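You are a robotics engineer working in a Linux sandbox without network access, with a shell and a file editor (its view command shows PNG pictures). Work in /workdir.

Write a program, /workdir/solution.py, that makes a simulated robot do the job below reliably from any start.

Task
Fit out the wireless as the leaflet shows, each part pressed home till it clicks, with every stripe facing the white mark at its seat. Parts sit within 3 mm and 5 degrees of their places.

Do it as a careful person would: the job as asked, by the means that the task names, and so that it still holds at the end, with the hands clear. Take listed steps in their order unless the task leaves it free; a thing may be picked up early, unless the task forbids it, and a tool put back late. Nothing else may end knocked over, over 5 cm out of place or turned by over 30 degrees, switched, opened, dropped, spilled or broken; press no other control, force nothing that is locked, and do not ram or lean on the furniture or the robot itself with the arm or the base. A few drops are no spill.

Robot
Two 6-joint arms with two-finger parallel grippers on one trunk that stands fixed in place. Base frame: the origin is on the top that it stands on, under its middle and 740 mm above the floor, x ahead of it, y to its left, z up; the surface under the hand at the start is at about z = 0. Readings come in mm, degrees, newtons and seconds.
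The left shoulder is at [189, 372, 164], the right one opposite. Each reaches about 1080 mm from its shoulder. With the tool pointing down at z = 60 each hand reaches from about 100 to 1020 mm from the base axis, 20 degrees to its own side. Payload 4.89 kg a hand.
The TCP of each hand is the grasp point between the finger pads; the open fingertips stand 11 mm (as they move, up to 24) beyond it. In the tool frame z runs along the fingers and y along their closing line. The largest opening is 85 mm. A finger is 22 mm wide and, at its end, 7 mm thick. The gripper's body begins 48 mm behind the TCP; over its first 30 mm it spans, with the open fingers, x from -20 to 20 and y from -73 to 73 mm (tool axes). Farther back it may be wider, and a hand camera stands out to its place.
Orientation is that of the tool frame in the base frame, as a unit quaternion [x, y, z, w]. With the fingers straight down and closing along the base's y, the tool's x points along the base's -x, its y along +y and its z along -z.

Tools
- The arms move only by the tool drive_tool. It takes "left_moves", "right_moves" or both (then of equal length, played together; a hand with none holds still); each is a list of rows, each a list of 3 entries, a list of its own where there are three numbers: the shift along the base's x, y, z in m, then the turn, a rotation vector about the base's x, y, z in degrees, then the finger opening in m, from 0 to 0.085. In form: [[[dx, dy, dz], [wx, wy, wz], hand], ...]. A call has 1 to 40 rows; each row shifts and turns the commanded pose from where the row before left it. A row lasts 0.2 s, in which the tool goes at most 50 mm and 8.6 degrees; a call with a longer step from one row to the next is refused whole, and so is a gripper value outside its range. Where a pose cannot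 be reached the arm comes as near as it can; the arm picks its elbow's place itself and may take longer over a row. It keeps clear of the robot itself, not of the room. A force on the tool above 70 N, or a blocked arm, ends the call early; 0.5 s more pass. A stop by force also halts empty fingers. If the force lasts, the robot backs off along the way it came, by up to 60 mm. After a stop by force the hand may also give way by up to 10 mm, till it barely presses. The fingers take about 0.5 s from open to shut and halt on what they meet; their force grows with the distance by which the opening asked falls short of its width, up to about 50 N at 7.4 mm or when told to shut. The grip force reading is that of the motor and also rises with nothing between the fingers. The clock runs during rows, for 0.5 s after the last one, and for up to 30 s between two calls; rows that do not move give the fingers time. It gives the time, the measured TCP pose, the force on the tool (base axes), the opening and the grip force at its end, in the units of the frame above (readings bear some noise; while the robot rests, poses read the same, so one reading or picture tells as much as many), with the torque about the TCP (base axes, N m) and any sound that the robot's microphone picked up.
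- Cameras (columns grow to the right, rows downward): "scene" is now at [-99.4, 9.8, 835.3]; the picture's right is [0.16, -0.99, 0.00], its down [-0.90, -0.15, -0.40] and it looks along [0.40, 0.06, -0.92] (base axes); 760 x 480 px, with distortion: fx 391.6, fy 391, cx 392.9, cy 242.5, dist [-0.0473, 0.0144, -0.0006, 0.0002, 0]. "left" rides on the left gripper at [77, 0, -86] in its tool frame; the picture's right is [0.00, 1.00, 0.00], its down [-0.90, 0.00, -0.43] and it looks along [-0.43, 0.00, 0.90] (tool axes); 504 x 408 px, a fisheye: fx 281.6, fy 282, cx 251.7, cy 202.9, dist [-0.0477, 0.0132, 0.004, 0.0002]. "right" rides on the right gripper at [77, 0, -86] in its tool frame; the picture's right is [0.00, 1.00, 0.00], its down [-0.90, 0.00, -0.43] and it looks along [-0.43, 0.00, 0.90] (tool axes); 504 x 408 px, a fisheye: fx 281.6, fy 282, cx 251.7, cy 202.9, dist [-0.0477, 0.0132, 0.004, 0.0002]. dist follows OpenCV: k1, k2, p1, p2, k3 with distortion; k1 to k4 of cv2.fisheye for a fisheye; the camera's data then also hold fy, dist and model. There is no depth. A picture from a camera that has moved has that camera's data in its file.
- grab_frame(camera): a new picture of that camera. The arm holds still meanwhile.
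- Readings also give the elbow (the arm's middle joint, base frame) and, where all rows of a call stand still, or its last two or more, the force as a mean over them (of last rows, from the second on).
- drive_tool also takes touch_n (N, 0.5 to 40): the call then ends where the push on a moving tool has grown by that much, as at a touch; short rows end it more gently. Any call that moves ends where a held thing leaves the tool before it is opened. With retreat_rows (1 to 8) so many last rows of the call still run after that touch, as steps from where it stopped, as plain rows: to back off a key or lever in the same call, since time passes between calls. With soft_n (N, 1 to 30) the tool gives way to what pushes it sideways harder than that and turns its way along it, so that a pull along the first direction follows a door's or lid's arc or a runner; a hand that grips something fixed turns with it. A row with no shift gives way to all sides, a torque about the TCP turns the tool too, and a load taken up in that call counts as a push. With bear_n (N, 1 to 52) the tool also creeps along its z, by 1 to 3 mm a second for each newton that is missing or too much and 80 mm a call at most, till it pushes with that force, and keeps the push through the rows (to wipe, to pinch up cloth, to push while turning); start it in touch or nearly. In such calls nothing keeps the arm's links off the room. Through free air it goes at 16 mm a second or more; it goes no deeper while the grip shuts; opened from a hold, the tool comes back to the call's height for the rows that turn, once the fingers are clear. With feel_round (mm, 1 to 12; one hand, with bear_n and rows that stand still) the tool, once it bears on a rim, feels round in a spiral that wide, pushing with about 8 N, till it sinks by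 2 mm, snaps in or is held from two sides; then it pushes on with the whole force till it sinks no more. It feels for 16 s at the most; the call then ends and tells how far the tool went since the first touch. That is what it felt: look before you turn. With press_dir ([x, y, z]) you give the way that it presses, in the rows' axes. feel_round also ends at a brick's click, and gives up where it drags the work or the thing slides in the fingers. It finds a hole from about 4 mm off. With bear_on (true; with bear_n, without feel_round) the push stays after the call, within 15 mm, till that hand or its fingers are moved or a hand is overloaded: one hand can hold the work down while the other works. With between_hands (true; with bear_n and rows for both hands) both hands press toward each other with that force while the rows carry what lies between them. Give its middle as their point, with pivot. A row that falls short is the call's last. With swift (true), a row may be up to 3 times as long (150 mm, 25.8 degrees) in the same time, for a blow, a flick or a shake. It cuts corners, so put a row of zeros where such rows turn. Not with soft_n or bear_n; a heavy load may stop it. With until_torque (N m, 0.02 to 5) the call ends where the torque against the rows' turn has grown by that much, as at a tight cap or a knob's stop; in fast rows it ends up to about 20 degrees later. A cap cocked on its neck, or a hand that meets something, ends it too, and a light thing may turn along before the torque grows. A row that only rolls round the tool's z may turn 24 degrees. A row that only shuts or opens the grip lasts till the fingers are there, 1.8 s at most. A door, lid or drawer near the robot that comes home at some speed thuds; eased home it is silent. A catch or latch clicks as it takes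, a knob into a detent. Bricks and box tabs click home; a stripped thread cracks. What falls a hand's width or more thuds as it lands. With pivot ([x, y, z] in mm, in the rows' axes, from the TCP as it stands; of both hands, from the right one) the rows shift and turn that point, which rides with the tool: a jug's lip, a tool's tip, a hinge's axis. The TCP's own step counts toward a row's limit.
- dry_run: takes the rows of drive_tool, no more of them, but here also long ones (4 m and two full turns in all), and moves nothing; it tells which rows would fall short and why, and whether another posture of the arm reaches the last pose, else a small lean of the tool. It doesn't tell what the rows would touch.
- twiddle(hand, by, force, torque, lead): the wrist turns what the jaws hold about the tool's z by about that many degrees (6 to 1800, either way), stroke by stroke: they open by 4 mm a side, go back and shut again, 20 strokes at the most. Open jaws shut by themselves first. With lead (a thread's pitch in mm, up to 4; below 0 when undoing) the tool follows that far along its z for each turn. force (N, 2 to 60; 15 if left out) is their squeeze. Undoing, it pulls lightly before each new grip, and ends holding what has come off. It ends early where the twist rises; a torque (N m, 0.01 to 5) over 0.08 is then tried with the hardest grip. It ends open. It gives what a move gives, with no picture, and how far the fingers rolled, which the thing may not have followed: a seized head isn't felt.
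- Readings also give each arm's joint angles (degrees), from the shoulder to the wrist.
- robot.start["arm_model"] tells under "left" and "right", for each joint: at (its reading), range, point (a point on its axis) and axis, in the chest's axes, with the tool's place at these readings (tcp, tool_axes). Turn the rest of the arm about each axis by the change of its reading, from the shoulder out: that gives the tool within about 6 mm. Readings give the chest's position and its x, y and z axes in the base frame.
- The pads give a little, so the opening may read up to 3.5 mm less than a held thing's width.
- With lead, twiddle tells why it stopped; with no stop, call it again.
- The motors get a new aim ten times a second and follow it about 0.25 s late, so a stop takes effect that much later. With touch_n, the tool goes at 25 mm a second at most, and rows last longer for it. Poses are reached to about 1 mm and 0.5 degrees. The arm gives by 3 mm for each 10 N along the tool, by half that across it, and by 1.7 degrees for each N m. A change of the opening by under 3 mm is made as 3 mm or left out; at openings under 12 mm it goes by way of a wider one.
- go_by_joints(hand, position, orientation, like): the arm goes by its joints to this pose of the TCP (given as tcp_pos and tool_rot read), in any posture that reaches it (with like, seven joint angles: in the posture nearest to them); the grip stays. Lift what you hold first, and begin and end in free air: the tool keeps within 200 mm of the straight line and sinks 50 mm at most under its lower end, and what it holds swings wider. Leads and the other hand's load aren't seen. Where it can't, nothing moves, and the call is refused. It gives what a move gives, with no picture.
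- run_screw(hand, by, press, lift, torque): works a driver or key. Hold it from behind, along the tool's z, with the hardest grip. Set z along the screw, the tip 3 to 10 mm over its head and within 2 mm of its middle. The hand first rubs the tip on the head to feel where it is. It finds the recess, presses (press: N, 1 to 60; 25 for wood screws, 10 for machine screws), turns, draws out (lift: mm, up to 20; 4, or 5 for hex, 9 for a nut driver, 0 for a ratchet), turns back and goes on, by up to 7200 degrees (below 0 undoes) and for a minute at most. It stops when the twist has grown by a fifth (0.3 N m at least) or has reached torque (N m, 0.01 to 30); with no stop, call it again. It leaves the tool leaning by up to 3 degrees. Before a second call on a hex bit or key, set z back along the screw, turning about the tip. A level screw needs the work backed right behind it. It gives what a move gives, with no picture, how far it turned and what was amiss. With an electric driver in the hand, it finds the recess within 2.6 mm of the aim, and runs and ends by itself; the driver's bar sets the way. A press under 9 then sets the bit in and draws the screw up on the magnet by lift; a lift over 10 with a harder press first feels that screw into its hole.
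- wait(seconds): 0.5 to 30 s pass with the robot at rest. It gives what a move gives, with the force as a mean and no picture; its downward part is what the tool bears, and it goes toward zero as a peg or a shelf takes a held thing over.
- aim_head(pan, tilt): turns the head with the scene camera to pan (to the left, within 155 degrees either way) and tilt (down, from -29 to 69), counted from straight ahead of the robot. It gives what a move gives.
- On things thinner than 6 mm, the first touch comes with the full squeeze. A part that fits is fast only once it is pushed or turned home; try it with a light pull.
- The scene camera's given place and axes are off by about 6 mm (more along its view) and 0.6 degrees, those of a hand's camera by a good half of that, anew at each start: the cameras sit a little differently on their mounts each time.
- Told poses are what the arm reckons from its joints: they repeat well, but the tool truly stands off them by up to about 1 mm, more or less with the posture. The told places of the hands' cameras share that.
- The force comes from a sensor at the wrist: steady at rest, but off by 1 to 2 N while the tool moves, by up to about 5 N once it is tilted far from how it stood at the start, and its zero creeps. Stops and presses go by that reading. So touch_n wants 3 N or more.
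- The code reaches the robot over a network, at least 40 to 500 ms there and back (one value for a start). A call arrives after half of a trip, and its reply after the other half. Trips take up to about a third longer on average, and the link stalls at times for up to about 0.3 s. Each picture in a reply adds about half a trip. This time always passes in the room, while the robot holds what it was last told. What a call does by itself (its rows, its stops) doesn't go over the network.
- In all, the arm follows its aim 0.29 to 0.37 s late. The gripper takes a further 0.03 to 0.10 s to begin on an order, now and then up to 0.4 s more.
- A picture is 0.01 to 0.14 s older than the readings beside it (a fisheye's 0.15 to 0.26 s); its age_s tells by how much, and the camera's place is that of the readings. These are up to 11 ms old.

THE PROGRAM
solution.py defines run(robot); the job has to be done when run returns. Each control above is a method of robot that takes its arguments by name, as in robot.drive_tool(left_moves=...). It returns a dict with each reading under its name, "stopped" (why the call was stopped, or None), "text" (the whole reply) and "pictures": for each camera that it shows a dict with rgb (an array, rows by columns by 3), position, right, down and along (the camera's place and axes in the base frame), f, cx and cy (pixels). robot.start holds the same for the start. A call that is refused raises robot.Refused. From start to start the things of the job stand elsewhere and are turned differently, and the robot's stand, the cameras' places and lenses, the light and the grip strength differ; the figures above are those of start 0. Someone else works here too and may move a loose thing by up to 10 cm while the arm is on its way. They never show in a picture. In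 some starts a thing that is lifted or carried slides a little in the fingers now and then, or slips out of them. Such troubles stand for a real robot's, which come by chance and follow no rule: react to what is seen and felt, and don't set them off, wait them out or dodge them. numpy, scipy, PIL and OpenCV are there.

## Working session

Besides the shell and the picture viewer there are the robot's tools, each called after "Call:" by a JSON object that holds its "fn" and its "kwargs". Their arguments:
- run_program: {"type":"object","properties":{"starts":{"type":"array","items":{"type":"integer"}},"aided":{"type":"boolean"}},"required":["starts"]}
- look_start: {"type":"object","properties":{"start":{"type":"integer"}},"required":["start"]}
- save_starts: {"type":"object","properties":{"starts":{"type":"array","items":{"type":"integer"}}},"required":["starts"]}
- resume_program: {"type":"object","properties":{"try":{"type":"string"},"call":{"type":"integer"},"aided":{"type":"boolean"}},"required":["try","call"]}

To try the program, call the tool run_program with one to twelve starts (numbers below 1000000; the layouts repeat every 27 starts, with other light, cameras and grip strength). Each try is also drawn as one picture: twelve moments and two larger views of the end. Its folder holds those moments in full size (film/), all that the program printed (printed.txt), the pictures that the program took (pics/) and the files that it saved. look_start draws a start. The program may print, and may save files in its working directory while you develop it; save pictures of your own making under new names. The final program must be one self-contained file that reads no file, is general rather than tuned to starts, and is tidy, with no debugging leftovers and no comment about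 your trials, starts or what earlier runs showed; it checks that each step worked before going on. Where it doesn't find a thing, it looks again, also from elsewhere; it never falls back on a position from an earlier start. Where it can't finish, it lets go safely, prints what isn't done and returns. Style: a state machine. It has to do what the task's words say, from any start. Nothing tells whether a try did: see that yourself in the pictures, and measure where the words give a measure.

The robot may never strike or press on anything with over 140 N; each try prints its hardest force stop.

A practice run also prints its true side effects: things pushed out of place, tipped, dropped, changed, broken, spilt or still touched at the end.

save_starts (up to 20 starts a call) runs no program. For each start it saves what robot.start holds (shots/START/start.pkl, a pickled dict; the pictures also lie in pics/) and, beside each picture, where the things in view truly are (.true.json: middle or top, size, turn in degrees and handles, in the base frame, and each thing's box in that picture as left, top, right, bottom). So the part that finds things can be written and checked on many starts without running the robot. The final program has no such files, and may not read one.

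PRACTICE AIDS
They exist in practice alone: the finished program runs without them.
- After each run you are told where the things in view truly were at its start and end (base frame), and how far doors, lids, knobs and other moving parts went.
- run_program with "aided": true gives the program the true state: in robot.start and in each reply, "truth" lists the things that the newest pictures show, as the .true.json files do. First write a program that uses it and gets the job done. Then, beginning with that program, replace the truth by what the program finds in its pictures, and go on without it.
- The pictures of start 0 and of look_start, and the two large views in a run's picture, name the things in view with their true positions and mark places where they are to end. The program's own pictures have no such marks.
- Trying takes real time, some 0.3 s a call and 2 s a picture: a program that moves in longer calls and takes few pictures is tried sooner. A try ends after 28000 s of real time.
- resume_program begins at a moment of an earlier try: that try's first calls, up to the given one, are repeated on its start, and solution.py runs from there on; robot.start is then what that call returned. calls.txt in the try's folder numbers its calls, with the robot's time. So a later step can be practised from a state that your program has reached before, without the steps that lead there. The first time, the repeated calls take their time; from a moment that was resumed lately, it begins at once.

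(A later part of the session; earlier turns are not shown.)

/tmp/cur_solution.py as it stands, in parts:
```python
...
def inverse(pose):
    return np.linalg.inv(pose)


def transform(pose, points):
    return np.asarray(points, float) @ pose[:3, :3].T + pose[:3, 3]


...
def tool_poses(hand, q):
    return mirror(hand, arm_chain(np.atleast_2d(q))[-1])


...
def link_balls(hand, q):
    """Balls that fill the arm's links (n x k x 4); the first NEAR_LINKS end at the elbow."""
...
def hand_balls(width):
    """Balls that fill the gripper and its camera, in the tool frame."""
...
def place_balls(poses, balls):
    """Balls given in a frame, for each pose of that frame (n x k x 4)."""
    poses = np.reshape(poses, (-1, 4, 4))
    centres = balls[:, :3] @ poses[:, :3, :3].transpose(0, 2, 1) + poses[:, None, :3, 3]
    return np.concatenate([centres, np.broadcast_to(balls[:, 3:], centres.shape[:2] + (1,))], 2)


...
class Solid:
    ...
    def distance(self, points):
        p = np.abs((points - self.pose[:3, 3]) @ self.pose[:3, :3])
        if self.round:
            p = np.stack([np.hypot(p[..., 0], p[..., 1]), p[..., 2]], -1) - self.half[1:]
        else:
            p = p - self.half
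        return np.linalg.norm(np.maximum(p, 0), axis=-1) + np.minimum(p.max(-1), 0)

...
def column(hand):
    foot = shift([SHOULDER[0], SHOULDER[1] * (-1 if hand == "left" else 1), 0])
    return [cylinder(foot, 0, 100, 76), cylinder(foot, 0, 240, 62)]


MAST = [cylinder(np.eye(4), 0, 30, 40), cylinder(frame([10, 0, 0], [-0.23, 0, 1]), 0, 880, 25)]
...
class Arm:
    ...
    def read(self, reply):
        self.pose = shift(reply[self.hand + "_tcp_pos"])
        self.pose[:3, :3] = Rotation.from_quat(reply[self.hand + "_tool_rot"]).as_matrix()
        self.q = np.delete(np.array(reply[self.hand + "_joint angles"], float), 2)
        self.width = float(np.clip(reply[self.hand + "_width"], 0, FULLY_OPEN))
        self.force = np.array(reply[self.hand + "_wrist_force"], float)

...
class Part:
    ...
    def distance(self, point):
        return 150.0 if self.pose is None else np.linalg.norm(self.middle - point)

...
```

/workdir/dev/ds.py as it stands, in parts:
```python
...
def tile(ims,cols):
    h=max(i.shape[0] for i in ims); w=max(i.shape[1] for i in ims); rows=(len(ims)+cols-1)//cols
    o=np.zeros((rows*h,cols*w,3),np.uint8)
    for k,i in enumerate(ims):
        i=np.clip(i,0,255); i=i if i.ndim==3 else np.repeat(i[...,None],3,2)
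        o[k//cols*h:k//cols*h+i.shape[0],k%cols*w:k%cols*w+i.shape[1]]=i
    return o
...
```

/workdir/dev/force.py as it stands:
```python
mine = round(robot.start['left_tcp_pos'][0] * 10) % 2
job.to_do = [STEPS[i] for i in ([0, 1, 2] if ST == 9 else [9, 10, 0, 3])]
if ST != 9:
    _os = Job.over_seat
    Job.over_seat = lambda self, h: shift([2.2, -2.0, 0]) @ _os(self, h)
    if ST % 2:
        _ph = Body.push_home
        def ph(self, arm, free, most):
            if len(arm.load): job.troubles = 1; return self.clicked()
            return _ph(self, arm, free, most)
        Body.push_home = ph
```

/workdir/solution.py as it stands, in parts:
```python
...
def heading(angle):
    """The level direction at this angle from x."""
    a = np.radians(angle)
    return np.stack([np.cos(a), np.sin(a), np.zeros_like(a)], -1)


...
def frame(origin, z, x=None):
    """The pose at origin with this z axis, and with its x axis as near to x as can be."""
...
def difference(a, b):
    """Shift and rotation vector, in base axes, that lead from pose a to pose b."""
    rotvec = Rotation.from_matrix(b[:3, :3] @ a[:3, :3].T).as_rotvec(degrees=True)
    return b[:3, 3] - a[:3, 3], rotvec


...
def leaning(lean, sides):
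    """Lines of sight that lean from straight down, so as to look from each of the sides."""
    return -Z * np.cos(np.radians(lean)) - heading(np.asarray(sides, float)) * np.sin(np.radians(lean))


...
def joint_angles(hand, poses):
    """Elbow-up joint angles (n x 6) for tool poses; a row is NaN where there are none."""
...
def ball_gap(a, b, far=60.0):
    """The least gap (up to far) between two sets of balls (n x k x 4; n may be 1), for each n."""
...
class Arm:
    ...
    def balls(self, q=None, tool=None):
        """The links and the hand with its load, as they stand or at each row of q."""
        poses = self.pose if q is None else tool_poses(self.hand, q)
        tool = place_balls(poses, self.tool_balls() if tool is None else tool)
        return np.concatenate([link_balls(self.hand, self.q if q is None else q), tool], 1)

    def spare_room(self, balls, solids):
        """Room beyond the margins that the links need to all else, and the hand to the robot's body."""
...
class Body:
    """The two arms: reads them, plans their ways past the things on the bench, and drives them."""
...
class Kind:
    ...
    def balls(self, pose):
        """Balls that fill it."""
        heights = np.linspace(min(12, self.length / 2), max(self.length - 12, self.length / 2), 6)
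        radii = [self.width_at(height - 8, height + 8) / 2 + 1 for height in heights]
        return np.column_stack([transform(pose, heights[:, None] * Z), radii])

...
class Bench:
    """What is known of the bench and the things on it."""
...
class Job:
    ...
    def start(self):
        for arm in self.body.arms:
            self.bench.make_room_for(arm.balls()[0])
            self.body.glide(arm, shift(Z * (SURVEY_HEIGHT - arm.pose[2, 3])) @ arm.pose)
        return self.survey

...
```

```bash
cd /workdir && cat src/k_lookout.py src/l_hands.py; cat dev/harness.py build.py
```

```text
# ---------------------------------------------------------------- looking round

SURVEY_HEIGHT = 370.0
FROM_ABOVE = np.concatenate([[-Z], leaning(15, range(0, 360, 60)), leaning(30, range(30, 360, 60))])
FROM_ABOVE_COSTS = 30 * angle_between(FROM_ABOVE, -Z)


class Lookout:
    """Takes the hand cameras where they are needed, and keeps what is known of the bench up to date."""

    def __init__(self, body, bench):
        self.body, self.bench, self.prints = body, bench, []

    def view_of(self, target, distances, sights=FROM_ABOVE, costs=FROM_ABOVE_COSTS, arms=None):
        goals = self.body.viewpoints(arms or self.body.arms, target, distances, sights, costs)
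        return self.body.look(self.body.travel_to_any(goals, rest=3))

    def tour(self):
        """Views that between them show the whole bench, each taken where it adds most to those before."""
        body, solids = self.body, self.bench.solids()
        cells = grid(np.arange(0, 661, 30), np.arange(-780, 781, 30), 20).reshape(-1, 3)
        need = np.where(np.abs(cells[:, 1]) < 660, 2.0, 0.7)

        def worth(eye):
            return np.clip((55 - angle_between(eye - cells, Z)) / 20, 0, 1)

        views, options = [body.look(arm) for arm in body.arms], []
        for arm, view in zip(body.arms, views):
            need -= np.minimum(need, view.shows(cells) * worth(view.eye))
            dx, dy, dyaw = body.rng.uniform(-1, 1, 3) * [20, 40, 20]
            poses = np.array([frame([x + dx, arm.side * y + dy, SURVEY_HEIGHT], -Z, heading(yaw + dyaw))
                              for x in (160, 250, 340, 430) for y in range(-40, 700, 90) for yaw in range(0, 360, 45)])
            q = arm.reach(poses)
            fingers = View(arm.camera, view.picture, place_balls(arm.pose, hand_balls(arm.width))[0]).blocked < 160
            for i in in_order(arm.travel_cost(q), lambda batch: arm.fits(q[batch], solids, TRANSIT_GAP)):
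                eye = poses[i] @ arm.camera.mount
                links = np.concatenate([link_balls(arm.hand, q[i])[0], COLUMN_BALLS])
                shown = arm.camera.would_show(eye, cells, links, fingers)
                options.append((arm, poses[i], q[i], shown * worth(eye[:3, 3])))
        for _ in range(11):
            gains = [np.minimum(shown, need).sum() / (1 + arm.travel_cost(q) / 2500) for arm, _, q, shown in options]
            if max(gains, default=0) < 15:
                break
            arm, pose, _, _ = options.pop(int(np.argmax(gains)))
            try:
                body.travel(arm, pose)
            except NoWay:
                continue
            views.append(body.look(arm))
            need -= np.minimum(need, views[-1].shows(cells) * worth(views[-1].eye))
        return views

    def calibrate(self):
        """Has each camera look at the sockets, turned three ways, and corrects its seat. Returns the views."""
        body, bench, views = self.body, self.bench, []
        for arm in body.arms:
            goals = list(itertools.islice(body.viewpoints([arm], bench.case[:3, 3] + 60 * Z, [250], FROM_ABOVE, FROM_ABOVE_COSTS), 60))
            for roll in (0, -120, 120):
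                goals.sort(key=lambda goal: abs(arm.reach(goal[1])[0, 5] - roll)
                           + 2 * angle_between(goal[1][:3, :3] @ arm.camera.line_of_sight, -Z))
                views.append(body.look(body.travel_to_any(goals, rest=3)))
        case = fit_case(views, bench.case, [socket_landmark(*socket) for socket in SOCKETS], [], 26, calibrate=True)
        if case is None:
            raise Trouble("the sockets were not made out")
        bench.case, self.prints = case, learn_prints(views, case, case_solids(case)[1:])
        return views

    def landmarks(self):
        """What can be seen of the case's marks, and what may stand in front of them."""
        bench = self.bench
        seated = [part for part in bench.parts if part.seat is not None]
        free = [socket for socket in SOCKETS if not any(np.allclose(part.seat[:2, 3], socket) for part in seated)]
        solids = [solid for part in seated for solid in part.kind.solids(bench.case @ part.seat)]
        solids += [box(bench.case, [x, y, PLATE + 6], [28, 28, 12]) for x, y in SOCKETS]
        return self.prints + [socket_landmark(*socket) for socket in free], solids

    def case_stayed(self, view, held=()):
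        """Whether the view shows the case about where it was, or shows too little to tell; its pose is refined."""
        marks, solids = self.landmarks()
        solids += list(held)
        if sum(mark.in_sight(view, self.bench.case, solids) for mark in marks) < 3:
            return True
        case = fit_case([view], self.bench.case, marks, solids, 6)
        if case is not None:
            self.bench.case = case
        return case is not None

    def find_case_again(self):
        """Finds the case anew, from above, after it was moved."""
        bench = self.bench
        x, y, yaw = *bench.case[:2, 3], bearing(bench.case[:3, 0])
        arms = [arm for arm in self.body.arms if not len(arm.load)]
        for offset in ([0, 0, 0], [-60, 70, 0], [-60, -70, 0]):
            view = self.view_of(np.array([x, y, PLATE]) + offset, [350], arms=arms)
            chart = Map([view], PLATE, (x - 340, x + 340, y - 340, y + 340), 5)
            place = chart.best(CASE_PATTERN, 15, yaw + np.arange(-64, 65, 8))[1]
            before, bench.case = bench.case, upright([place[0], place[1], 0], place[2])
            case = fit_case([view], bench.case, *self.landmarks(), 26)
            bench.case = before if case is None else case
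            if case is not None:
                return
        raise Trouble("the case was not found again")

    def find_mouth(self, can):
        """Looks at a can's ends, and turns its pose so that the open one is its foot."""
        darkness = []
        for end in sorted((can.pose, CAN.end_for_end(can.pose)), key=lambda end: np.linalg.norm(end[:2, 3] - [300, 0])):
            side = bearing(-end[:3, 2]) + np.array([0, -25, 25])
            sights = np.concatenate([leaning(lean, side) for lean in (40, 30, 22)])
            try:
                view = self.view_of(end[:3, 3], [200, 250], sights, np.repeat([0, 300, 900], 3))
            except NoWay:
                continue
            if can not in self.bench.find_parts_near(view, can.middle):
                raise Lost("the can is not where it was")
            end = can.pose if can.pose[:3, 2] @ end[:3, 2] > 0 else CAN.end_for_end(can.pose)
            darkness.append((mouth_darkness(view, end), end))
            if not 0.2 < darkness[-1][0] < 0.9:
                break
        if not darkness:
            raise Trouble("the can's ends can't be looked at")
        dark, end = max(darkness, key=lambda each: each[0])
        can.pose, can.mouth_known = end if dark > 0.45 or len(darkness) > 1 else CAN.end_for_end(end), True


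# ---------------------------------------------------------------- holding a part

SHOWN_ROLLS = np.array([-120.0, 0.0, 120.0])
SIDE_ANGLES = np.arange(-80.0, 81.0)


@dataclass
class Hold:
    """A part in a hand, with its pose in the tool's frame."""
    arm: Arm
    kind: Kind
    pose: np.ndarray
    width: float
    from_top: bool
    stripe_known: bool = False

    @property
    def place(self):
        return self.arm.pose @ self.pose

    def refit(self, views, slack, shifts=((0, 0, 0),)):
        """Corrects the pose by views of the part in the hand, trying it shifted too. Returns whether they show it."""
        sightings = [(view, self.arm.pose) for view in views]
        fits = [fit_outline(self.kind, sightings, self.pose @ shift(by), slack, reach=4.0) for by in shifts]
        pose, share = fits[np.argmax([share - 0.1 * np.any(by) for (_, share), by in zip(fits, shifts)])]
        if share > 0.3:
            self.pose, self.arm.load = pose, self.kind.balls(pose)
        return share > 0.3


def take(body, arm, kind, grip, from_top):
    """Shuts the hand on a part. Returns the hold, or None if the fingers don't stand at its width."""
    body.set_opening(arm, 0)
    if abs(arm.width - grip.width + 1) > 4:
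        return None
    pose = inverse(grip.tool)
    pose[1, 3] = 0
    arm.load = kind.balls(pose)
    return Hold(arm, kind, pose, arm.width, from_top)


def let_go(body, arm, spare):
    arm.load = NO_BALLS
    body.set_opening(arm, arm.width + spare)


def pass_on(body, hold, grips, to_top):
    """Passes the part to the other hand, which takes it with one of the grips. Returns the new hold."""
    giver, taker, kind = hold.arm, hold.arm.other, hold.kind
    for place, grip in itertools.islice(plan_pass(giver, body.bench, hold.pose, grips, taker if to_top else giver), 5):
        try:
            body.set_opening(taker, grip.opening)
            body.travel(giver, place @ inverse(hold.pose))
            body.travel(taker, place @ grip.tool @ shift(-Z * APPROACH), rest=3, keep_other=True)
            break
        except NoWay:
            continue
    else:
        raise NoWay("the hands can't meet")
    if not hold.refit([body.look(giver), body.look(taker)], (3, 3, 4, 4, 4)):
        raise Trouble(f"the {kind.name} is not seen in the hand")
    goal = hold.place @ grip.tool
    body.glide(taker, goal @ shift(-Z * 50), rest=0)
    if body.feel(taker, goal, 7):
        body.glide(taker, goal @ shift(-Z * APPROACH))
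        raise Trouble("the hands touched")
    body.settle(taker, goal)
    new = take(body, taker, kind, grip, to_top)
    if new is None:
        body.set_opening(taker, grip.opening)
        body.glide(taker, goal @ shift(-Z * APPROACH))
        raise Trouble(f"the other hand did not get the {kind.name}")
    new.stripe_known = hold.stripe_known
    let_go(body, giver, 22)
    return new


def side_sights(bench, place, height):
    """Lines of sight across a held part, with a cost for those that have no plain wood behind it."""
    target = transform(place, Z * height)
    sights = np.concatenate([leaning(lean, range(0, 360, 24)) for lean in (12, 28, 44, 60)])
    across = np.abs(angle_between(sights, place[:3, 2]) - 90)
    sights, across = sights[across < 28], across[across < 28]
    behind = np.stack([target + sights * ((z - target[2]) / sights[:, 2:]) for z in (0, 50)], 1)
    clutter = solid_gap(np.insert(behind, 3, 0, 2), bench.solids()[1:] + column("left") + column("right") + MAST, 50.0)
    return target, sights, 12 * across + 8 * (50 - np.maximum(clutter, 0))


def present(body, hold):
    """Brings a part held by its top before the other hand's camera, where it can be rolled all round."""
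    arm, bench, solids = hold.arm, body.bench, body.bench.solids()
    places, costs = meeting_poses(bench, arm)
    places, costs = np.concatenate([[hold.place], places[::6]]), np.append(-1000.0, costs[::6])
    q = arm.reach(places @ inverse(hold.pose))
    rolls = np.arange(-150, 151, 30)

    def rolled(posture):
        return np.column_stack([np.tile(posture[:5], (len(rolls), 1)), rolls])

    def test(batch):
        return np.array([arm.fits(rolled(q[i]), solids, 15).all() for i in batch])

    for i in itertools.islice(in_order(costs + arm.travel_cost(q), test, 200), 6):
        swept = arm.balls(rolled(q[i]), hand_balls(hold.width))
        swept = np.concatenate([swept[0], swept[1:, -12:].reshape(-1, 4), swept[1:, ALL_LINKS:-12:5].reshape(-1, 4)])
        target, sights, extras = side_sights(bench, places[i], foot_height(hold.kind) + 12)
        if not len(sights):
            continue
        goals = list(itertools.islice(body.viewpoints([arm.other], target, [150, 180], sights, extras, swept), 4))
        try:
            if goals and i > 0:
                body.travel(arm, places[i] @ inverse(hold.pose))
            return body.travel_to_any(goals, keep_other=True)
        except NoWay:
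            continue
    raise NoWay("the other camera can't get a look at the part")


@dataclass
class Sighting:
    """A held part as one view shows it: its pose and the eye in the tool's frame, and the shades round its base."""
    pose: np.ndarray
    eye: np.ndarray
    facing: float
    shades: np.ndarray


def sight_held(body, hold, roll):
    body.roll(hold.arm, roll)
    view, tool = body.look(hold.arm.other), hold.arm.pose
    pose, share = max((fit_outline(hold.kind, [(view, tool)], hold.pose @ shift(Z * along), (3, 3, 3, 3, 3), 3.5)
                       for along in (0, -4, 4)), key=lambda fit: fit[1])
    if share < 0.3:
        raise Trouble(f"the {hold.kind.name} is not seen in the hand")
    facing = bearing(transform(inverse(tool @ pose), view.eye))
    return Sighting(pose, transform(inverse(tool), view.eye), facing, shade_round(view, tool @ pose, facing + SIDE_ANGLES))


def agreed_pose(kind, sightings):
    """The pose that sightings from all round agree on, and how far they differ from it at the part's foot.

    Each tells only where the axis lies across its line of sight, and all share an error of the other arm.
    """
    ends, misfits = [], []
    for height in (0.0, kind.hold):
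        points = np.array([transform(each.pose, Z * height) for each in sightings])
        across = unit(np.cross(Z, np.array([each.eye for each in sightings]) - points))[:, :2]
        rows, seen = np.column_stack([across, np.ones(len(points))]), np.sum(across * points[:, :2], 1)
        answer = np.linalg.lstsq(rows, seen, rcond=None)[0]
        ends.append(np.array([*answer[:2], np.median(points[:, 2])]))
        misfits.append(np.abs(rows @ answer - seen).max())
    return frame(ends[0], ends[1] - ends[0], sightings[0].pose[:3, 0]), misfits[0]


def measure(body, hold):
    """Finds how a part sits in the grip on its top, and where its stripe is, while the hand rolls it round."""
    arm, kind = hold.arm, hold.kind
    present(body, hold)
    rolls = SHOWN_ROLLS[::-1] if arm.roll > 0 else SHOWN_ROLLS
    sightings = [sight_held(body, hold, roll) for roll in rolls]
    hold.pose = agreed_pose(kind, sightings)[0]
    if kind.striped:
        gloss = np.median([each.shades for each in sightings], 0)
        stripes = [stripe_in(each.shades - gloss) for each in sightings]
        best = int(np.argmax([contrast for _, contrast in stripes]))
        dull = 60 + np.argmin(np.convolve(gloss, np.ones(25), "same")[60:101] + 0.02 * np.abs(np.arange(-20, 21)))
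        roll = np.clip(wrap(rolls[best] + stripes[best][0] - dull), -168, 168)
        sightings.append(sight_held(body, hold, roll))
        expected = stripes[best][0] - wrap(roll - rolls[best])
        first = int(np.clip(expected - 28, 0, len(SIDE_ANGLES) - 57))
        index, contrast = stripe_in(sightings[-1].shades[first:first + 57])
        index += first
        print('stripes', np.round(stripes, 2).tolist(), 'expected', round(expected, 1), 'seen', round(index, 1), round(contrast, 2))  # DEV
        if contrast < 0.3 or abs(index - expected) > 12:
            raise Trouble(f"the {kind.name}'s stripe was not made out")
        pose, misfit = agreed_pose(kind, sightings)
        stripe = sightings[-1].pose[:3, :3] @ heading(sightings[-1].facing + SIDE_ANGLES[0] + index)
        hold.pose, hold.stripe_known = frame(pose[:3, 3], pose[:3, 2], np.cross(pose[:3, 2], stripe)), True
        print('misfit', round(misfit, 2))  # DEV
    arm.load = kind.balls(hold.pose)

# ================= development harness (not part of the final program)
import pickle, time, resource, os
_look = Body.look
LOG = []
TRUTH = {}
def _state(): return getattr(Job, 'now', '')
def look(self, arm):
    reply = self.robot.grab_frame(camera=arm.hand); picture = reply["pictures"][arm.hand]
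    balls = np.concatenate([each.balls(tool=hand_balls(each.width))[0] for each in self.arms])
    job = Job.me; hold = job.hold
    LOG.append(dict(hand=arm.hand, state=_state(), step=job.step and job.step.kind.name, picture={k: v for k, v in picture.items() if k != 'rgb'}, balls=balls.astype(np.float32),
                    tools={a.hand: a.pose.copy() for a in self.arms}, correction=arm.camera.correction.copy(), truth=reply.get('truth'), case=job.bench.case,
                    hold=hold and (hold.arm.hand, hold.kind.name, hold.pose.copy()), part=job.part and job.part.pose))
    Job.truth = reply.get('truth') or []
    view = View(arm.camera, picture, balls); view.n = len(LOG) - 1
    return view
Body.look = look
_rows = Body.run_rows
def run_rows(self, arm, steps, rest=2, **o):
    real = self.robot.drive_tool
    def drive(**k):
        r = real(**k); Job.t = r['time']
        if r.get('heard') and 'snap' not in str(r['heard']): print('   HEARD', r['heard'], r['time'])
        if r['stopped'] and 'touch_n' not in k and 'bear_n' not in k: print('   STOP', r['stopped'][:160], r['time'])
        if 'short' in r['text']:
            print('   SHORT', [l for l in r['text'].splitlines() if 'short' in l][0][:300], np.round(r['left_joint angles']), np.round(r['right_joint angles']), r['left_tcp_pos'], r['right_tcp_pos'])
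        return r
    class R: drive_tool = staticmethod(drive)
    keep, self.robot = self.robot, R
    try: return _rows(self, arm, steps, rest, **o)
    finally: self.robot = keep
Body.run_rows = run_rows
def _wrap(name):
    f = getattr(Job, name)
    def g(self):
        Job.now = name
        if name == 'next_step' or VERBOSE: print(f'[{getattr(Job, "t", 0):.0f}s cpu{time.process_time():.0f} #{len(LOG)}] {name}', (self.to_do[0].kind.name if self.to_do else '') if name == 'next_step' else '')
        out = f(self)
        if name == 'inspect' or (name == 'come_over_seat' and VERBOSE):
            ts = [t for t in Job.truth if self.step.kind.name.split()[0] in t['name'] and 'tilt' in t and 'rack' not in t['name']]
            cs = [t for t in Job.truth if 'case' in t['name']]
            if ts and cs and name == 'inspect':
                C = upright([*cs[0]['centre'][:2], 0], cs[0]['yaw']); t = min(ts, key=lambda t: np.linalg.norm(transform(inverse(C), t['centre'])[:2] - self.step.foot[:2]))
                print('   TRUTH', np.round(transform(inverse(C), t['centre']) - self.step.foot - Z * self.step.kind.length / 2, 1), 'yaw', wrap(t['yaw'] - cs[0]['yaw']), 'tilt', t['tilt'])
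        return out
    g.__name__ = name
    setattr(Job, name, g)
VERBOSE = True
for _n in ('start survey next_step search approach grasp pass_to_top pass_back measure lay_down come_over_seat lower align press tamp inspect recover finish').split(): _wrap(_n)
def run(robot):
    import sys, builtins
    np.set_printoptions(suppress=True, linewidth=200)
    out = open('trace.txt', 'w', buffering=1); real = builtins.print
    def pr(*a, **k):
        real(*a, **k, file=out)
        if str(a[0]).startswith('Not done'): real(str(a[0])[:110])
    globals()['print'] = pr
    Job.me = job = Job(robot)
    ST = int(os.getcwd().split('start')[-1]) if 'start' in os.getcwd() else -1; print('cwd', os.getcwd())
    if os.path.exists('/workdir/dev/force.py'): exec(open('/workdir/dev/force.py').read(), globals() | locals())
    elif ONLY: job.to_do = [STEPS[i] for i in ONLY]
    try: job.run()
    finally:
        pickle.dump(LOG, open('log.pkl', 'wb'))
        real('end', getattr(Job, 't', 0), 'cpu', round(time.process_time()), 'MB', resource.getrusage(0).ru_maxrss // 1024)
"""build.py final | build.py dev [ONLY list]"""
import glob,sys
text=''.join(open(p).read() for p in sorted(glob.glob('/workdir/src/*.py')))
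if sys.argv[1]=='final': text=''.join(l for l in text.splitlines(True) if '# DEV' not in l)
else: text+='\nONLY = '+(sys.argv[2] if len(sys.argv)>2 else 'None')+'\n'+open('/workdir/dev/harness.py').read()
open('/workdir/solution.py','w').write(text.rstrip()+'\n')
```

```bash
cd /workdir && mv dev/force.py dev/force_old.txt && cat dev/summ.py dev/herr.py dev/yerr.py dev/rl.py && grep -h -B3 -A3 SHORT runs/018_*/trace.txt | cut -c1-420 | head -120
```

```text
import sys,glob,re
for d in sorted(sum([glob.glob(f'/workdir/runs/{a}*') for a in sys.argv[1:]],[])):
    print('==',d.split('/')[-1]); line=''; n='0'; last=None
    for l in open(d+'/trace.txt'):
        l=l.rstrip()
        m=re.match(r'\[(\d+)s cpu\d+ #(\d+)\] (\w+) ?(.*)',l)
        if m:
            n=m[2]
            if m[3]=='next_step':
                if line: print(line)
                line=f'{m[4][:6]:6s} #{n}'; last=None
            elif m[3] in('pass_back','lay_down','search','tamp'): line+=' '+m[3].upper()
        elif l.startswith('stripes'): x=re.search(r'expected (\S+) seen (\S+) (\S+)',l); line+=f' s{float(x[2])-float(x[1]):+.0f}/{x[3]}'
        elif l.startswith('align'): line+=' a'+l.split()[1]
        elif l.startswith('felt'): line+=' felt'+re.sub(r' +',' ',l[4:])
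        elif l.startswith('misfit'): line+=' m'+l.split()[1]
        elif l.startswith('touch'): line+=' h'+l.split()[2]
        elif l.startswith('  push'):
            if 'snap' in l: line+=' F'+re.findall(r'-?[\d.]+',l.split('[')[1])[2]
        elif l.startswith('inspect ') : line+=' i'+re.sub(r'\s+',' ',re.sub(r'inspect [a-z ]+','',l))
        elif 'TRUTH' in l: line+=' T'+re.sub(r'\s+',' ',l.split('TRUTH')[1]).replace('[ ','[').replace('-0. ','0 ').replace('0. ','0 ').replace(' tilt 0','')
        elif l!=last: line+=f' |#{n} '+l.strip()[:120]+'|'; last=l
    print(line)
exec(open('/workdir/dev/rl.py').read())
for d in sorted(sum([glob.glob(f'/workdir/runs/{a}*') for a in sys.argv[1:]],[])):
    L,pics=rlog(d); print('==',d[-12:]); line=''
    for i,e in enumerate(L):
        if e['hold'] and e['state'] in('measure','come_over_seat','lower'):
            if e['state']=='measure' and L[i+1]['state']=='measure': continue
            h,k,P=e['hold']; k=KN[k]
            if e['state']=='measure': P=L[i+1]['hold'][2] if L[i+1]['hold'] else P
            T=e['tools'][h]; W=T@P; t=truth_of(e,k,k.middle(W))
            if not t: continue
            err=(np.array(t['centre'])-k.middle(W))@T[:3,:3]
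            line+=f" {e['state'][:4]} {np.round(err,1)}"
            if e['state']=='lower':
                c=[x for x in e['truth'] if 'case' in x['name']]; C=L[min(i+1,len(L)-1)]['case']
                ce=np.round((np.array(c[0]['centre'])-C[:3,3])*[1,1,0]@T[:3,:3],1)[:2] if c else None
                print(i,k.name[:6],h[0],line,'tilt',t['tilt'],'held tilt',np.round(np.degrees(P[:2,2]),1),'case',ce,c and round(wrap(c[0]['yaw']-bearing(C[:3,0])),1)); line=''
exec(open('/workdir/dev/rl.py').read())
A=[]
for d in sorted(sum([glob.glob(f'/workdir/runs/{a}*') for a in sys.argv[1:]],[])):
    L,pics=rlog(d); out=[]
    for i,e in enumerate(L[:-1]):
        if e['state']=='lower' and L[i+1]['state']!='lower' and KN[e['step']].striped:
            h,k,P=e['hold']; k=KN[k]; W=e['tools'][h]@P; t=truth_of(e,k,k.middle(W))
            f=[x for x in L[i+1:i+4] if x['state']=='inspect']; t2=f and truth_of(f[0],k,k.middle(W))
            if t and t2:
                a,b=(wrap(x['yaw']-bearing(W[:3,0])) for x in(t,t2)); out.append(f"{k.name[:3]}{a:+.1f}>{b:+.1f}{'*' if t['tilt']>1 else ''}({h[0]}{bearing(-P[:3,1]):.0f})"); A.append((a,b))
    print(d[-11:],*out)
A=np.array(A); print(A.mean(0),A.std(0),np.abs(A).max(0))
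"""run-log tools: exec(open('dev/rl.py').read())"""
exec(open('/workdir/dev/ds.py').read())
np.set_printoptions(suppress=True,linewidth=200,precision=2)
KN={k.name:k for k in (RED,GOLD,GREY,BLUE,CLEAR,GREEN,ORANGE,CAN,DIAL,KNOB)}
def rlog(name):
    d=glob.glob(f'/workdir/runs/{name}*')[0] if not name.startswith('/') else name
    L=pickle.load(open(d+'/log.pkl','rb')); pics=sorted(p for p in glob.glob(d+'/pics/*.png') if not p.split('/')[-1].startswith('000'))
    return L,pics
def rview(L,pics,i):
    e=L[i]; p=dict(e['picture'],rgb=np.array(Image.open(pics[i]).convert('RGB')))
    cam=Camera(p,e['tools'][e['hand']]); cam.correction=[x for x in L if x['hand']==e['hand']][-1]['correction']
    return View(cam,p,e['balls'].astype(float))
def tname(k): return {'can':'screening can','dial':'tuning dial','knob':'fluted knob'}.get(k.name,k.name)
def truth_of(e,kind,near):
    ts=[t for t in e['truth'] or [] if t['name']==tname(kind)]
    return min(ts,key=lambda t:np.linalg.norm(np.array(t['centre'])-near)) if ts else None
def draw(view,kind,pose,z=2,col=(0,255,0),im=None,half=110):
    im=cv2.resize(view.rgb,None,fx=z,fy=z,interpolation=cv2.INTER_CUBIC) if im is None else im
    pts,_=kind.edges(transform(inverse(pose),view.eye))
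    for p in view.project(transform(pose,pts)): cv2.circle(im,tuple(int(v) for v in np.round((p+.5)*z-.5)),1 if z>2 else 0,col,-1)
    return im
def crop(im,view,point,half,z):
    c=(view.project(np.array(point,float))*z).astype(int); h=half*z
    im=np.pad(im,((h,h),(h,h),(0,0))); c=np.clip(c,0,np.array(im.shape[1::-1])-2*h); return im[c[1]:c[1]+2*h,c[0]:c[0]+2*h]
stripes [[58.18, 0.08], [76.96, 0.02], [133.75, 0.68]] expected 91.0 seen 85.7 0.8
misfit 0.12
[481s cpu64 #87] come_over_seat 
   SHORT right hand out of reach, approached as far as the arm can: row 2 (row 2: the arm would meet the other arm; short by 17.0 mm and 1.0 degrees) [ -26.   16.    0.  106.   64.   69. -163.] [ 58.  27.   0.  74. 128.  98.  28.] [435.4, 354.5, 159.5] [381.3, 291.7, 291.6]
come_over_seat: the right arm fell short
[483s cpu64 #87] recover 
[484s cpu64 #87] measure 
stripes [[132.46, 0.82], [134.0, 0.05], [59.34, 0.11]] expected 90.0 seen 86.0 0.94
misfit 0.63
[498s cpu65 #91] come_over_seat 
   SHORT right hand out of reach, approached as far as the arm can: row 2 (row 2: the arm would meet the other arm; short by 29.0 mm and 2.0 degrees) [ -26.   16.    0.  106.   64.   69. -162.] [ 58.  28.   0.  75. 129.  98.  28.] [435.3, 354.4, 159.4] [384.2, 292.8, 286.6]
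come_over_seat: the right arm fell short
[500s cpu66 #91] recover 
[501s cpu66 #91] measure 
--
press: the blue valve does not click
[625s cpu72 #108] recover 
[627s cpu72 #108] measure 
   SHORT left hand out of reach, approached as far as the arm can: row 5 (row 5: the arm would meet the other arm; short by 9.0 mm and 1.0 degrees) [ 78.  -3.   0. 106. 118. 104. -82.] [ 48.  27.   0.  69.  95.  91. -38.] [90.8, -101.9, 301.3] [420.2, 167.5, 260.0]
measure: the left arm fell short
[630s cpu73 #108] recover 
[631s cpu73 #108] measure 
--
stripes [[83.23, 0.06], [38.65, 0.03], [144.92, 0.23]] expected 70.0 seen 64.7 1.09
misfit 0.1
[491s cpu29 #54] come_over_seat 
   SHORT left hand out of reach, approached as far as the arm can: row 1 (row 1: the arm would meet the other arm; short by 5.0 mm and 1.0 degrees) [ 61.  22.   0.  88. 137. 108. -16.] [ -14.   14.    0.  108.   68.   61. -165.] [359.4, -239.1, 261.4] [435.1, -254.4, 161.8]
come_over_seat: the left arm fell short
[494s cpu30 #54] recover 
[495s cpu30 #54] measure 
stripes [[19.05, 0.37], [89.8, 0.03], [148.62, 0.07]] expected 67.1 seen 68.1 1.08
misfit 0.46
[511s cpu31 #58] come_over_seat 
   SHORT left hand out of reach, approached as far as the arm can: row 1 (row 1: the arm would meet the other arm; short by 9.0 mm and 1.0 degrees) [ 61.  23.   0.  88. 137. 109. -16.] [ -14.   14.    0.  108.   68.   60. -168.] [362.0, -240.3, 257.4] [434.9, -254.3, 161.7]
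come_over_seat: the left arm fell short
[513s cpu31 #58] recover 
[514s cpu31 #58] lay_down 
--
stripes [[23.61, 0.6], [45.37, 0.07], [58.95, 0.0]] expected 71.6 seen 78.0 1.11
misfit 0.04
[572s cpu34 #66] come_over_seat 
   SHORT left hand out of reach, approached as far as the arm can: row 1 (row 1: the arm would meet the other arm; short by 8.0 mm and 1.0 degrees) [ 61.  23.   0.  88. 137. 109. -16.] [ -15.   15.    0.  108.   67.   60. -168.] [362.5, -239.9, 259.3] [436.9, -256.5, 161.5]
come_over_seat: the left arm fell short
[574s cpu35 #66] recover 
[576s cpu35 #66] measure 
stripes [[24.32, 0.59], [87.4, 0.05], [109.06, 0.02]] expected 72.0 seen 78.2 1.11
misfit 0.09
[591s cpu35 #70] come_over_seat 
   SHORT left hand out of reach, approached as far as the arm can: row 1 (row 1: the arm would meet the other arm; short by 6.0 mm and 1.0 degrees) [ 61.  23.   0.  88. 137. 108. -16.] [ -15.   15.    0.  108.   68.   60. -167.] [361.8, -240.3, 259.0] [436.8, -256.1, 161.8]
come_over_seat: the left arm fell short
[594s cpu36 #70] recover 
[595s cpu36 #70] lay_down 
--
   TRUTH [-0.6 -0.7  0.5] yaw 1.0 tilt 0
[271s cpu25 #39] next_step grey valve
[271s cpu25 #39] approach 
   SHORT right hand out of reach, approached as far as the arm can: row 21 (row 21: the arm would meet the robot's body; short by 17.0 mm and 7.0 degrees) [-20. -10.   0.  90.  80.  90. -92.] [ 70.  62.   0.  28.  90.  92. 155.] [493.5, 435.2, 408.5] [235.0, 436.7, 116.9]
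approach: the right arm fell short
[279s cpu26 #39] recover 
[280s cpu26 #39] approach 
```

```bash
cd /workdir && cat dev/ds.py | head -40; cat > /tmp/c1.py <<'E'
exec(open('/workdir/dev/rl.py').read())
names=['sh']*3+['upper']*10+['elbow']*4+['fore']*10+['wrist1']*5+['wrist2']*4+['wrist3']*5
def B(h,q,w=40):
    q=np.array([q],float); return np.concatenate([link_balls(h,q),place_balls(tool_poses(h,q),hand_balls(w))],1)[0]
def nm(i,h,q,b):
    if i<41: return names[i]+str(i)
    return 'tool'+str(np.round(transform(inverse(tool_poses(h,np.array(q,float))[0]),b[i,:3])))
for L,R in [([-26,16,106,64,69,-163],[58,27,74,128,98,28]),([61,22,88,137,108,-16],[-14,14,108,68,61,-165]),([78,-3,106,118,104,-82],[48,27,69,95,91,-38])]:
    a,b=B('left',L),B('right',R)
    D=np.linalg.norm(a[:,None,:3]-b[:,:3],axis=2)-a[:,3:]-b[:,3]
    print(np.round(tool_poses('left',np.array(L,float))[0,:3,3]),np.round(tool_poses('right',np.array(R,float))[0,:3,3]))
    for sa,sb in [(slice(0,41),slice(0,41)),(slice(0,41),slice(41,None)),(slice(41,None),slice(0,41)),(slice(41,None),slice(41,None))]:
        d=D[sa,sb]; i,j=np.unravel_index(d.argmin(),d.shape); i+=sa.start;j+=sb.start
        print('  ',round(D[i,j]),nm(i,'left',L,a),nm(j,'right',R,b))
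q=[70,62,28,90,92,155]
b=B('right',q)
for s in column('left')+column('right')+MAST:
    d=s.distance(b[:,:3])-b[:,3]; i=d.argmin(); print(round(d[i]),nm(i,'right',q,b))
a=B('left',[-20,-10,90,80,90,-92]); D=np.linalg.norm(a[:,None,:3]-b[:,:3],axis=2)-a[:,3:]-b[:,3]; i,j=np.unravel_index(D.argmin(),D.shape); print(D.min(),i,j)
E
python3 /tmp/c1.py; cat dev/an_dry.py | head -50; cat dev/an_dry2.py | head -50
```

```text
import glob,pickle,sys,time,numpy as np,cv2
from PIL import Image
_src=''.join(open(p).read() for p in sorted(glob.glob('/workdir/src/*.py')))
open('/tmp/cur_solution.py','w').write(_src)
exec(compile(_src,'/tmp/cur_solution.py','exec'))
def load(start):
    d=pickle.load(open(glob.glob(f'/workdir/runs/01[123]_start{start}/log.pkl')[0],'rb'))
    cams={}; views=[]
    for v in d['views']:
        if v['hand'] not in cams: cams[v['hand']]=Camera(v['picture'],v['tool'])
        w=View(cams[v['hand']],v['picture'],v['balls'].astype(float)); w.tag=v['tag']; w.hand=v['hand']; w.truth=v['truth']; views.append(w)
    return views,d['truth']
def save(img,name='a'): Image.fromarray(np.clip(img,0,255).astype(np.uint8)).save(f'/workdir/v/{name}.png')
def tile(ims,cols):
    h=max(i.shape[0] for i in ims); w=max(i.shape[1] for i in ims); rows=(len(ims)+cols-1)//cols
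    o=np.zeros((rows*h,cols*w,3),np.uint8)
    for k,i in enumerate(ims):
        i=np.clip(i,0,255); i=i if i.ndim==3 else np.repeat(i[...,None],3,2)
        o[k//cols*h:k//cols*h+i.shape[0],k%cols*w:k%cols*w+i.shape[1]]=i
    return o
def label(im,t,c=(0,255,0)):
    im=np.ascontiguousarray(np.clip(im,0,255).astype(np.uint8)); cv2.putText(im,str(t),(2,11),0,.4,c,1); return im
PAL=dict(wood=(90,70,40),rack=(255,150,200),cream=(255,255,120),black=(0,0,0),grey=(140,140,140),glass=(150,230,230),white=(255,255,255),red=(255,0,0),gold=(230,180,0),green=(0,220,0),orange=(255,110,0),blue=(0,60,255),brown=(140,0,140))
def paint(m): return sum(m.shares[k][...,None]*np.array(c) for k,c in PAL.items()).transpose(1,0,2)[::-1,::-1]
def tfind(T,n): return [t for t in T if n in t['name'] and 'tilt' in t]
AREA=(-60,790,-880,880)
def calibrated(st,verbose=False):
    views,T=load(st); cv=[v for v in views if v.tag=='case']
    m=Map([v for v in views if v.tag=='survey'],PLATE,AREA,5)
    sc,p=m.best(CASE_PATTERN,15,np.arange(0,360,8))
    marks=[socket_landmark(*s) for s in SOCKETS]
    c0=upright([p[0],p[1],0],p[2]); case=fit_case(cv,c0,marks,calibrate=True)
    if verbose:
        t=tfind(cv[0].truth,'case')[0]; e=fit_case.errors
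        print(st,'coarse %.2f'%sc,np.round(p-[*t['centre'][:2],0],0)[:2],round(wrap(p[2]-t['yaw'])),'fine',None if case is None else (np.round(case[:2,3]-t['centre'][:2],1),round(wrap(bearing(case[:3,0])-t['yaw']),2)),len(e),'med %.2f max %.2f'%(np.median(e),e.max()),np.round(fit_case.x[3:],1))
    return views,T,case
def cal(st):
    views,T=load(st); case,c=pickle.load(open('/workdir/dev/calib.pkl','rb'))[st]
    for v in views: v.camera.correction=c[v.hand]
    return views,T,case
[436. 358. 160.] [386. 291. 300.]
   48 elbow16 wrist336
   74 upper9 tool[   0.   -0. -135.]
   232 tool[ -40.    0. -128.] wrist340
   118 tool[-10. -30. -23.] tool[-8. 23. 20.]
[ 358. -239.  264.] [ 434. -254.  163.]
   44 wrist336 upper10
   201 wrist340 tool[ -40.    0. -128.]
   76 tool[ -7. -62. -88.] upper7
   83 tool[-8. 24. 20.] tool[-10.  30. -23.]
[  94. -101.  299.] [418. 171. 258.]
   35 wrist337 elbow16
   223 wrist127 tool[   0.    0. -135.]
   35 tool[ -7.  62. -88.] upper10
   268 tool[ 80.   0. -96.] tool[ 80.   0. -96.]
65 tool[ -7. -46. -28.]
43 tool[ -7. -62. -88.]
2 sh0
-64 sh0
228 upper8
39 elbow16
42.54872650434672 7 31
import sys,pickle,re
sys.path.insert(0,'.')
exec(open('src/a_base.py').read()+open('src/c_arm.py').read())
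d=pickle.load(open('runs/010_start8/dry.pkl','rb'))
print(d[5][4])
hb=hand_balls(50)
res=[]
for hand,p0,R,dd,text,j in d:
    other=HANDS[1-HANDS.index(hand)]
    qo=np.delete(j[other+'_joint angles'],2)
    ob=np.concatenate([link_balls(other,qo),place_balls(tool_poses(other,qo),hb)],1)
    P=np.tile(np.eye(4),(31,1,1)); P[:,:3,:3]=R; P[:,:3,3]=p0+np.arange(31)[:,None]/30*dd
    q=joint_angles(hand,P)
    m=re.search(r'row (\d+)',text)
    first=int(m.group(1)) if m else None
    why=re.search(r'\(row \d+: ([^;]*)',text); why=why.group(1) if why else 'ok'
    ok=~np.isnan(q[:,0]); qq=np.nan_to_num(q)
    L=link_balls(hand,qq); H=place_balls(P,hb)
    A=np.concatenate([L[:,NEAR_LINKS:],H],1)
    g=dict(mastH=solid_gap(H,MAST,200),mastL=solid_gap(L,MAST,200),colH=solid_gap(H,column(hand),200),colL=solid_gap(L[:,FAR_LINKS:],column(hand),200),
      selfH=ball_gap(H,L[:,:NEAR_LINKS]),selfL=ball_gap(L[:,FAR_LINKS+3:],L[:,:NEAR_LINKS-3]),ocol=solid_gap(A,column(other),200),oarm=ball_gap(np.concatenate([L,H],1),ob))
    idx=30 if first is None else first-1
    s=' '.join(f'{k}={v[idx]:.0f}/{v[max(idx-1,0)]:.0f}' for k,v in g.items() if v[idx]<45)
    res.append((why,hand,idx,ok[idx],np.round(P[idx,:3,3]),s,np.round(q[idx])))
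for r in sorted(res,key=lambda r:r[0]): print(r[0][:34],r[1][0],*r[2:6], r[6] if r[5]=='' else '')
import sys,pickle,re
exec(open('src/a_base.py').read()+open('src/c_arm.py').read())
d=pickle.load(open('runs/010_start8/dry.pkl','rb'))
hb=hand_balls(50)
OK=[];BAD=[];S=[]
for hand,p0,R,dd,text,j in d:
    P=np.tile(np.eye(4),(31,1,1)); P[:,:3,:3]=R; P[:,:3,3]=p0+np.arange(31)[:,None]/30*dd
    q=joint_angles(hand,P)
    m=re.search(r'row (\d+)',text); first=int(m.group(1))-1 if m else 31
    ok=~np.isnan(q[:,0]); qq=np.nan_to_num(q)
    L=link_balls(hand,qq); H=place_balls(P,hb); A=np.concatenate([L,H],1)
    g=np.stack([solid_gap(H,column(hand),200),solid_gap(L[:,FAR_LINKS:],column(hand),200),ball_gap(H,L[:,:NEAR_LINKS]),ball_gap(L[:,FAR_LINKS+3:],L[:,:NEAR_LINKS-3])],1)
    for i in range(max(0,first-2),min(first,31)):
        if ok[i]: OK.append(A[i]); S.append((0,*g[i]))
    if "robot's body" in text and first<31 and ok[first]:
        if g[first].min()>30: BAD.append(A[first])
        S.append((1,*g[first],solid_gap(A[first:first+1],MAST,200)[0]))
OK=np.array(OK);BAD=np.array(BAD); print(len(OK),len(BAD))
print('fail w/o mast', sorted([tuple(np.round(s[1:5]).astype(int).tolist()) for s in S if s[0] and s[5]>20],key=min)[-14:])
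print('ok', sorted([tuple(np.round(s[1:5]).astype(int).tolist()) for s in S if not s[0]],key=min)[:14])
res=[]
for x0 in range(-90,20,10):
  for x1 in range(-200,60,20):
    M=[cylinder(frame([x0,0,0],[x1-x0,0,800]),0,800,1)]
    a=solid_gap(OK,M,200); b=solid_gap(BAD,M,200)
    for r in range(10,90,3): res.append(((a<r).sum()+2*(b>r).sum(),x0,x1,r,(a<r).sum(),(b>r).sum(),b.max().round()))
for r in sorted(res)[:8]: print(r)
```

```bash
cd /workdir && cat > dev/exp_dry3.py <<'E'

import pickle, re, time
def run(robot):
    bench = Bench(); body = Body(robot, bench); rng = np.random.default_rng(int(abs(robot.start['left_tcp_pos'][0]) * 10))
    out = []
    def sample(arm, n=400):
        P = np.array([frame([rng.uniform(100, 520), rng.uniform(-480, 480), rng.uniform(60, 400)], leaning(rng.uniform(0, 65), rng.uniform(0, 360)), heading(rng.uniform(0, 360))) for _ in range(n)])
        q = joint_angles(arm.hand, P); return q[~np.isnan(q[:, 0])]
    def own(arm, q): return arm.spare_room(arm.balls(q), [])
    pool = {a.hand: sample(a, 6000) for a in body.arms}
    room = {a.hand: own(a, pool[a.hand]) for a in body.arms}
    park = np.array([-30, -10, 80, 70, 90, 0.])
    t0 = time.process_time()
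    while len(out) < 450 and time.process_time() - t0 < 400:
        a = body.arms[rng.integers(2)]; b = a.other
        solo = rng.random() < 0.3
        good = lambda arm: pool[arm.hand][room[arm.hand] > 15]
        if solo:
            qa = park; c = pool[b.hand][(room[b.hand] < -15)]; qb = c[rng.integers(len(c))]
        else:
            qa = good(a)[rng.integers(len(good(a)))]; qb = good(b)[rng.integers(len(good(b)))]
            if ball_gap(a.balls(qa[None]), b.balls(qb[None]))[0] > 5: continue
        s = np.linspace(0, 1, 5)[1:, None]
        A1, B1 = a.q + s * (park - a.q), b.q + s * (park - b.q)
        A2 = park + np.linspace(0, 1, 6)[1:, None] * (qa - park)
        line = park + np.linspace(0, 1, 200)[:, None] * (qb - park)
        if solo: g = own(b, line) + 25
        else:
            if own(a, A2).min() < 12 or ball_gap(a.balls(A2), b.balls(park[None]), 100).min() < 70: continue
            g = ball_gap(b.balls(line), a.balls(qa[None]), 120.)
        lim = 59 if solo else 85
        if g[0] < lim and not solo: continue
        last = np.argmax(g < 5) ; 
        if g.min() >= 5: continue
        cand = np.nonzero(g[:last] >= min(lim, g[0] - 1))[0]
        first = cand[-1]
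        if g[:first + 1].min() < 30: continue
        if not solo and own(b, line[:last:3]).min() < 12: continue
        B2 = park + np.linspace(0, 1, 7)[1:, None] * (line[first] - park)
        B3 = line[first] + np.linspace(0, 1, 26)[1:, None] * (line[last] - line[first])
        QA = np.concatenate([A1, A2, np.tile(qa, (31, 1))]); QB = np.concatenate([B1, np.tile(park, (5, 1)), B2, B3])
        rows = {}
        for arm, Q in ((a, QA), (b, QB)):
            P = np.concatenate([[arm.pose], tool_poses(arm.hand, Q)])
            rows[arm.hand + '_moves'] = [[(m / 1000).tolist(), r.tolist(), 0.085] for m, r in (difference(p, n) for p, n in zip(P, P[1:]))]
        try: r = robot.dry_run(**rows)
        except robot.Refused as e:
            print('refused', str(e)[:100]) if len(out) < 3 else None; continue
        out.append((a.hand, QA, QB, r['text']))
        if len(out) < 3: print(r['text'][:400])
    pickle.dump(out, open('dry.pkl', 'wb')); print(len(out))
E
python3 - <<'E'
import glob
t=''.join(open(p).read() for p in sorted(glob.glob('/workdir/src/*.py')))
open('/workdir/solution.py','w').write(t+open('/workdir/dev/exp_dry3.py').read())
E
```

```text
(no output)
```

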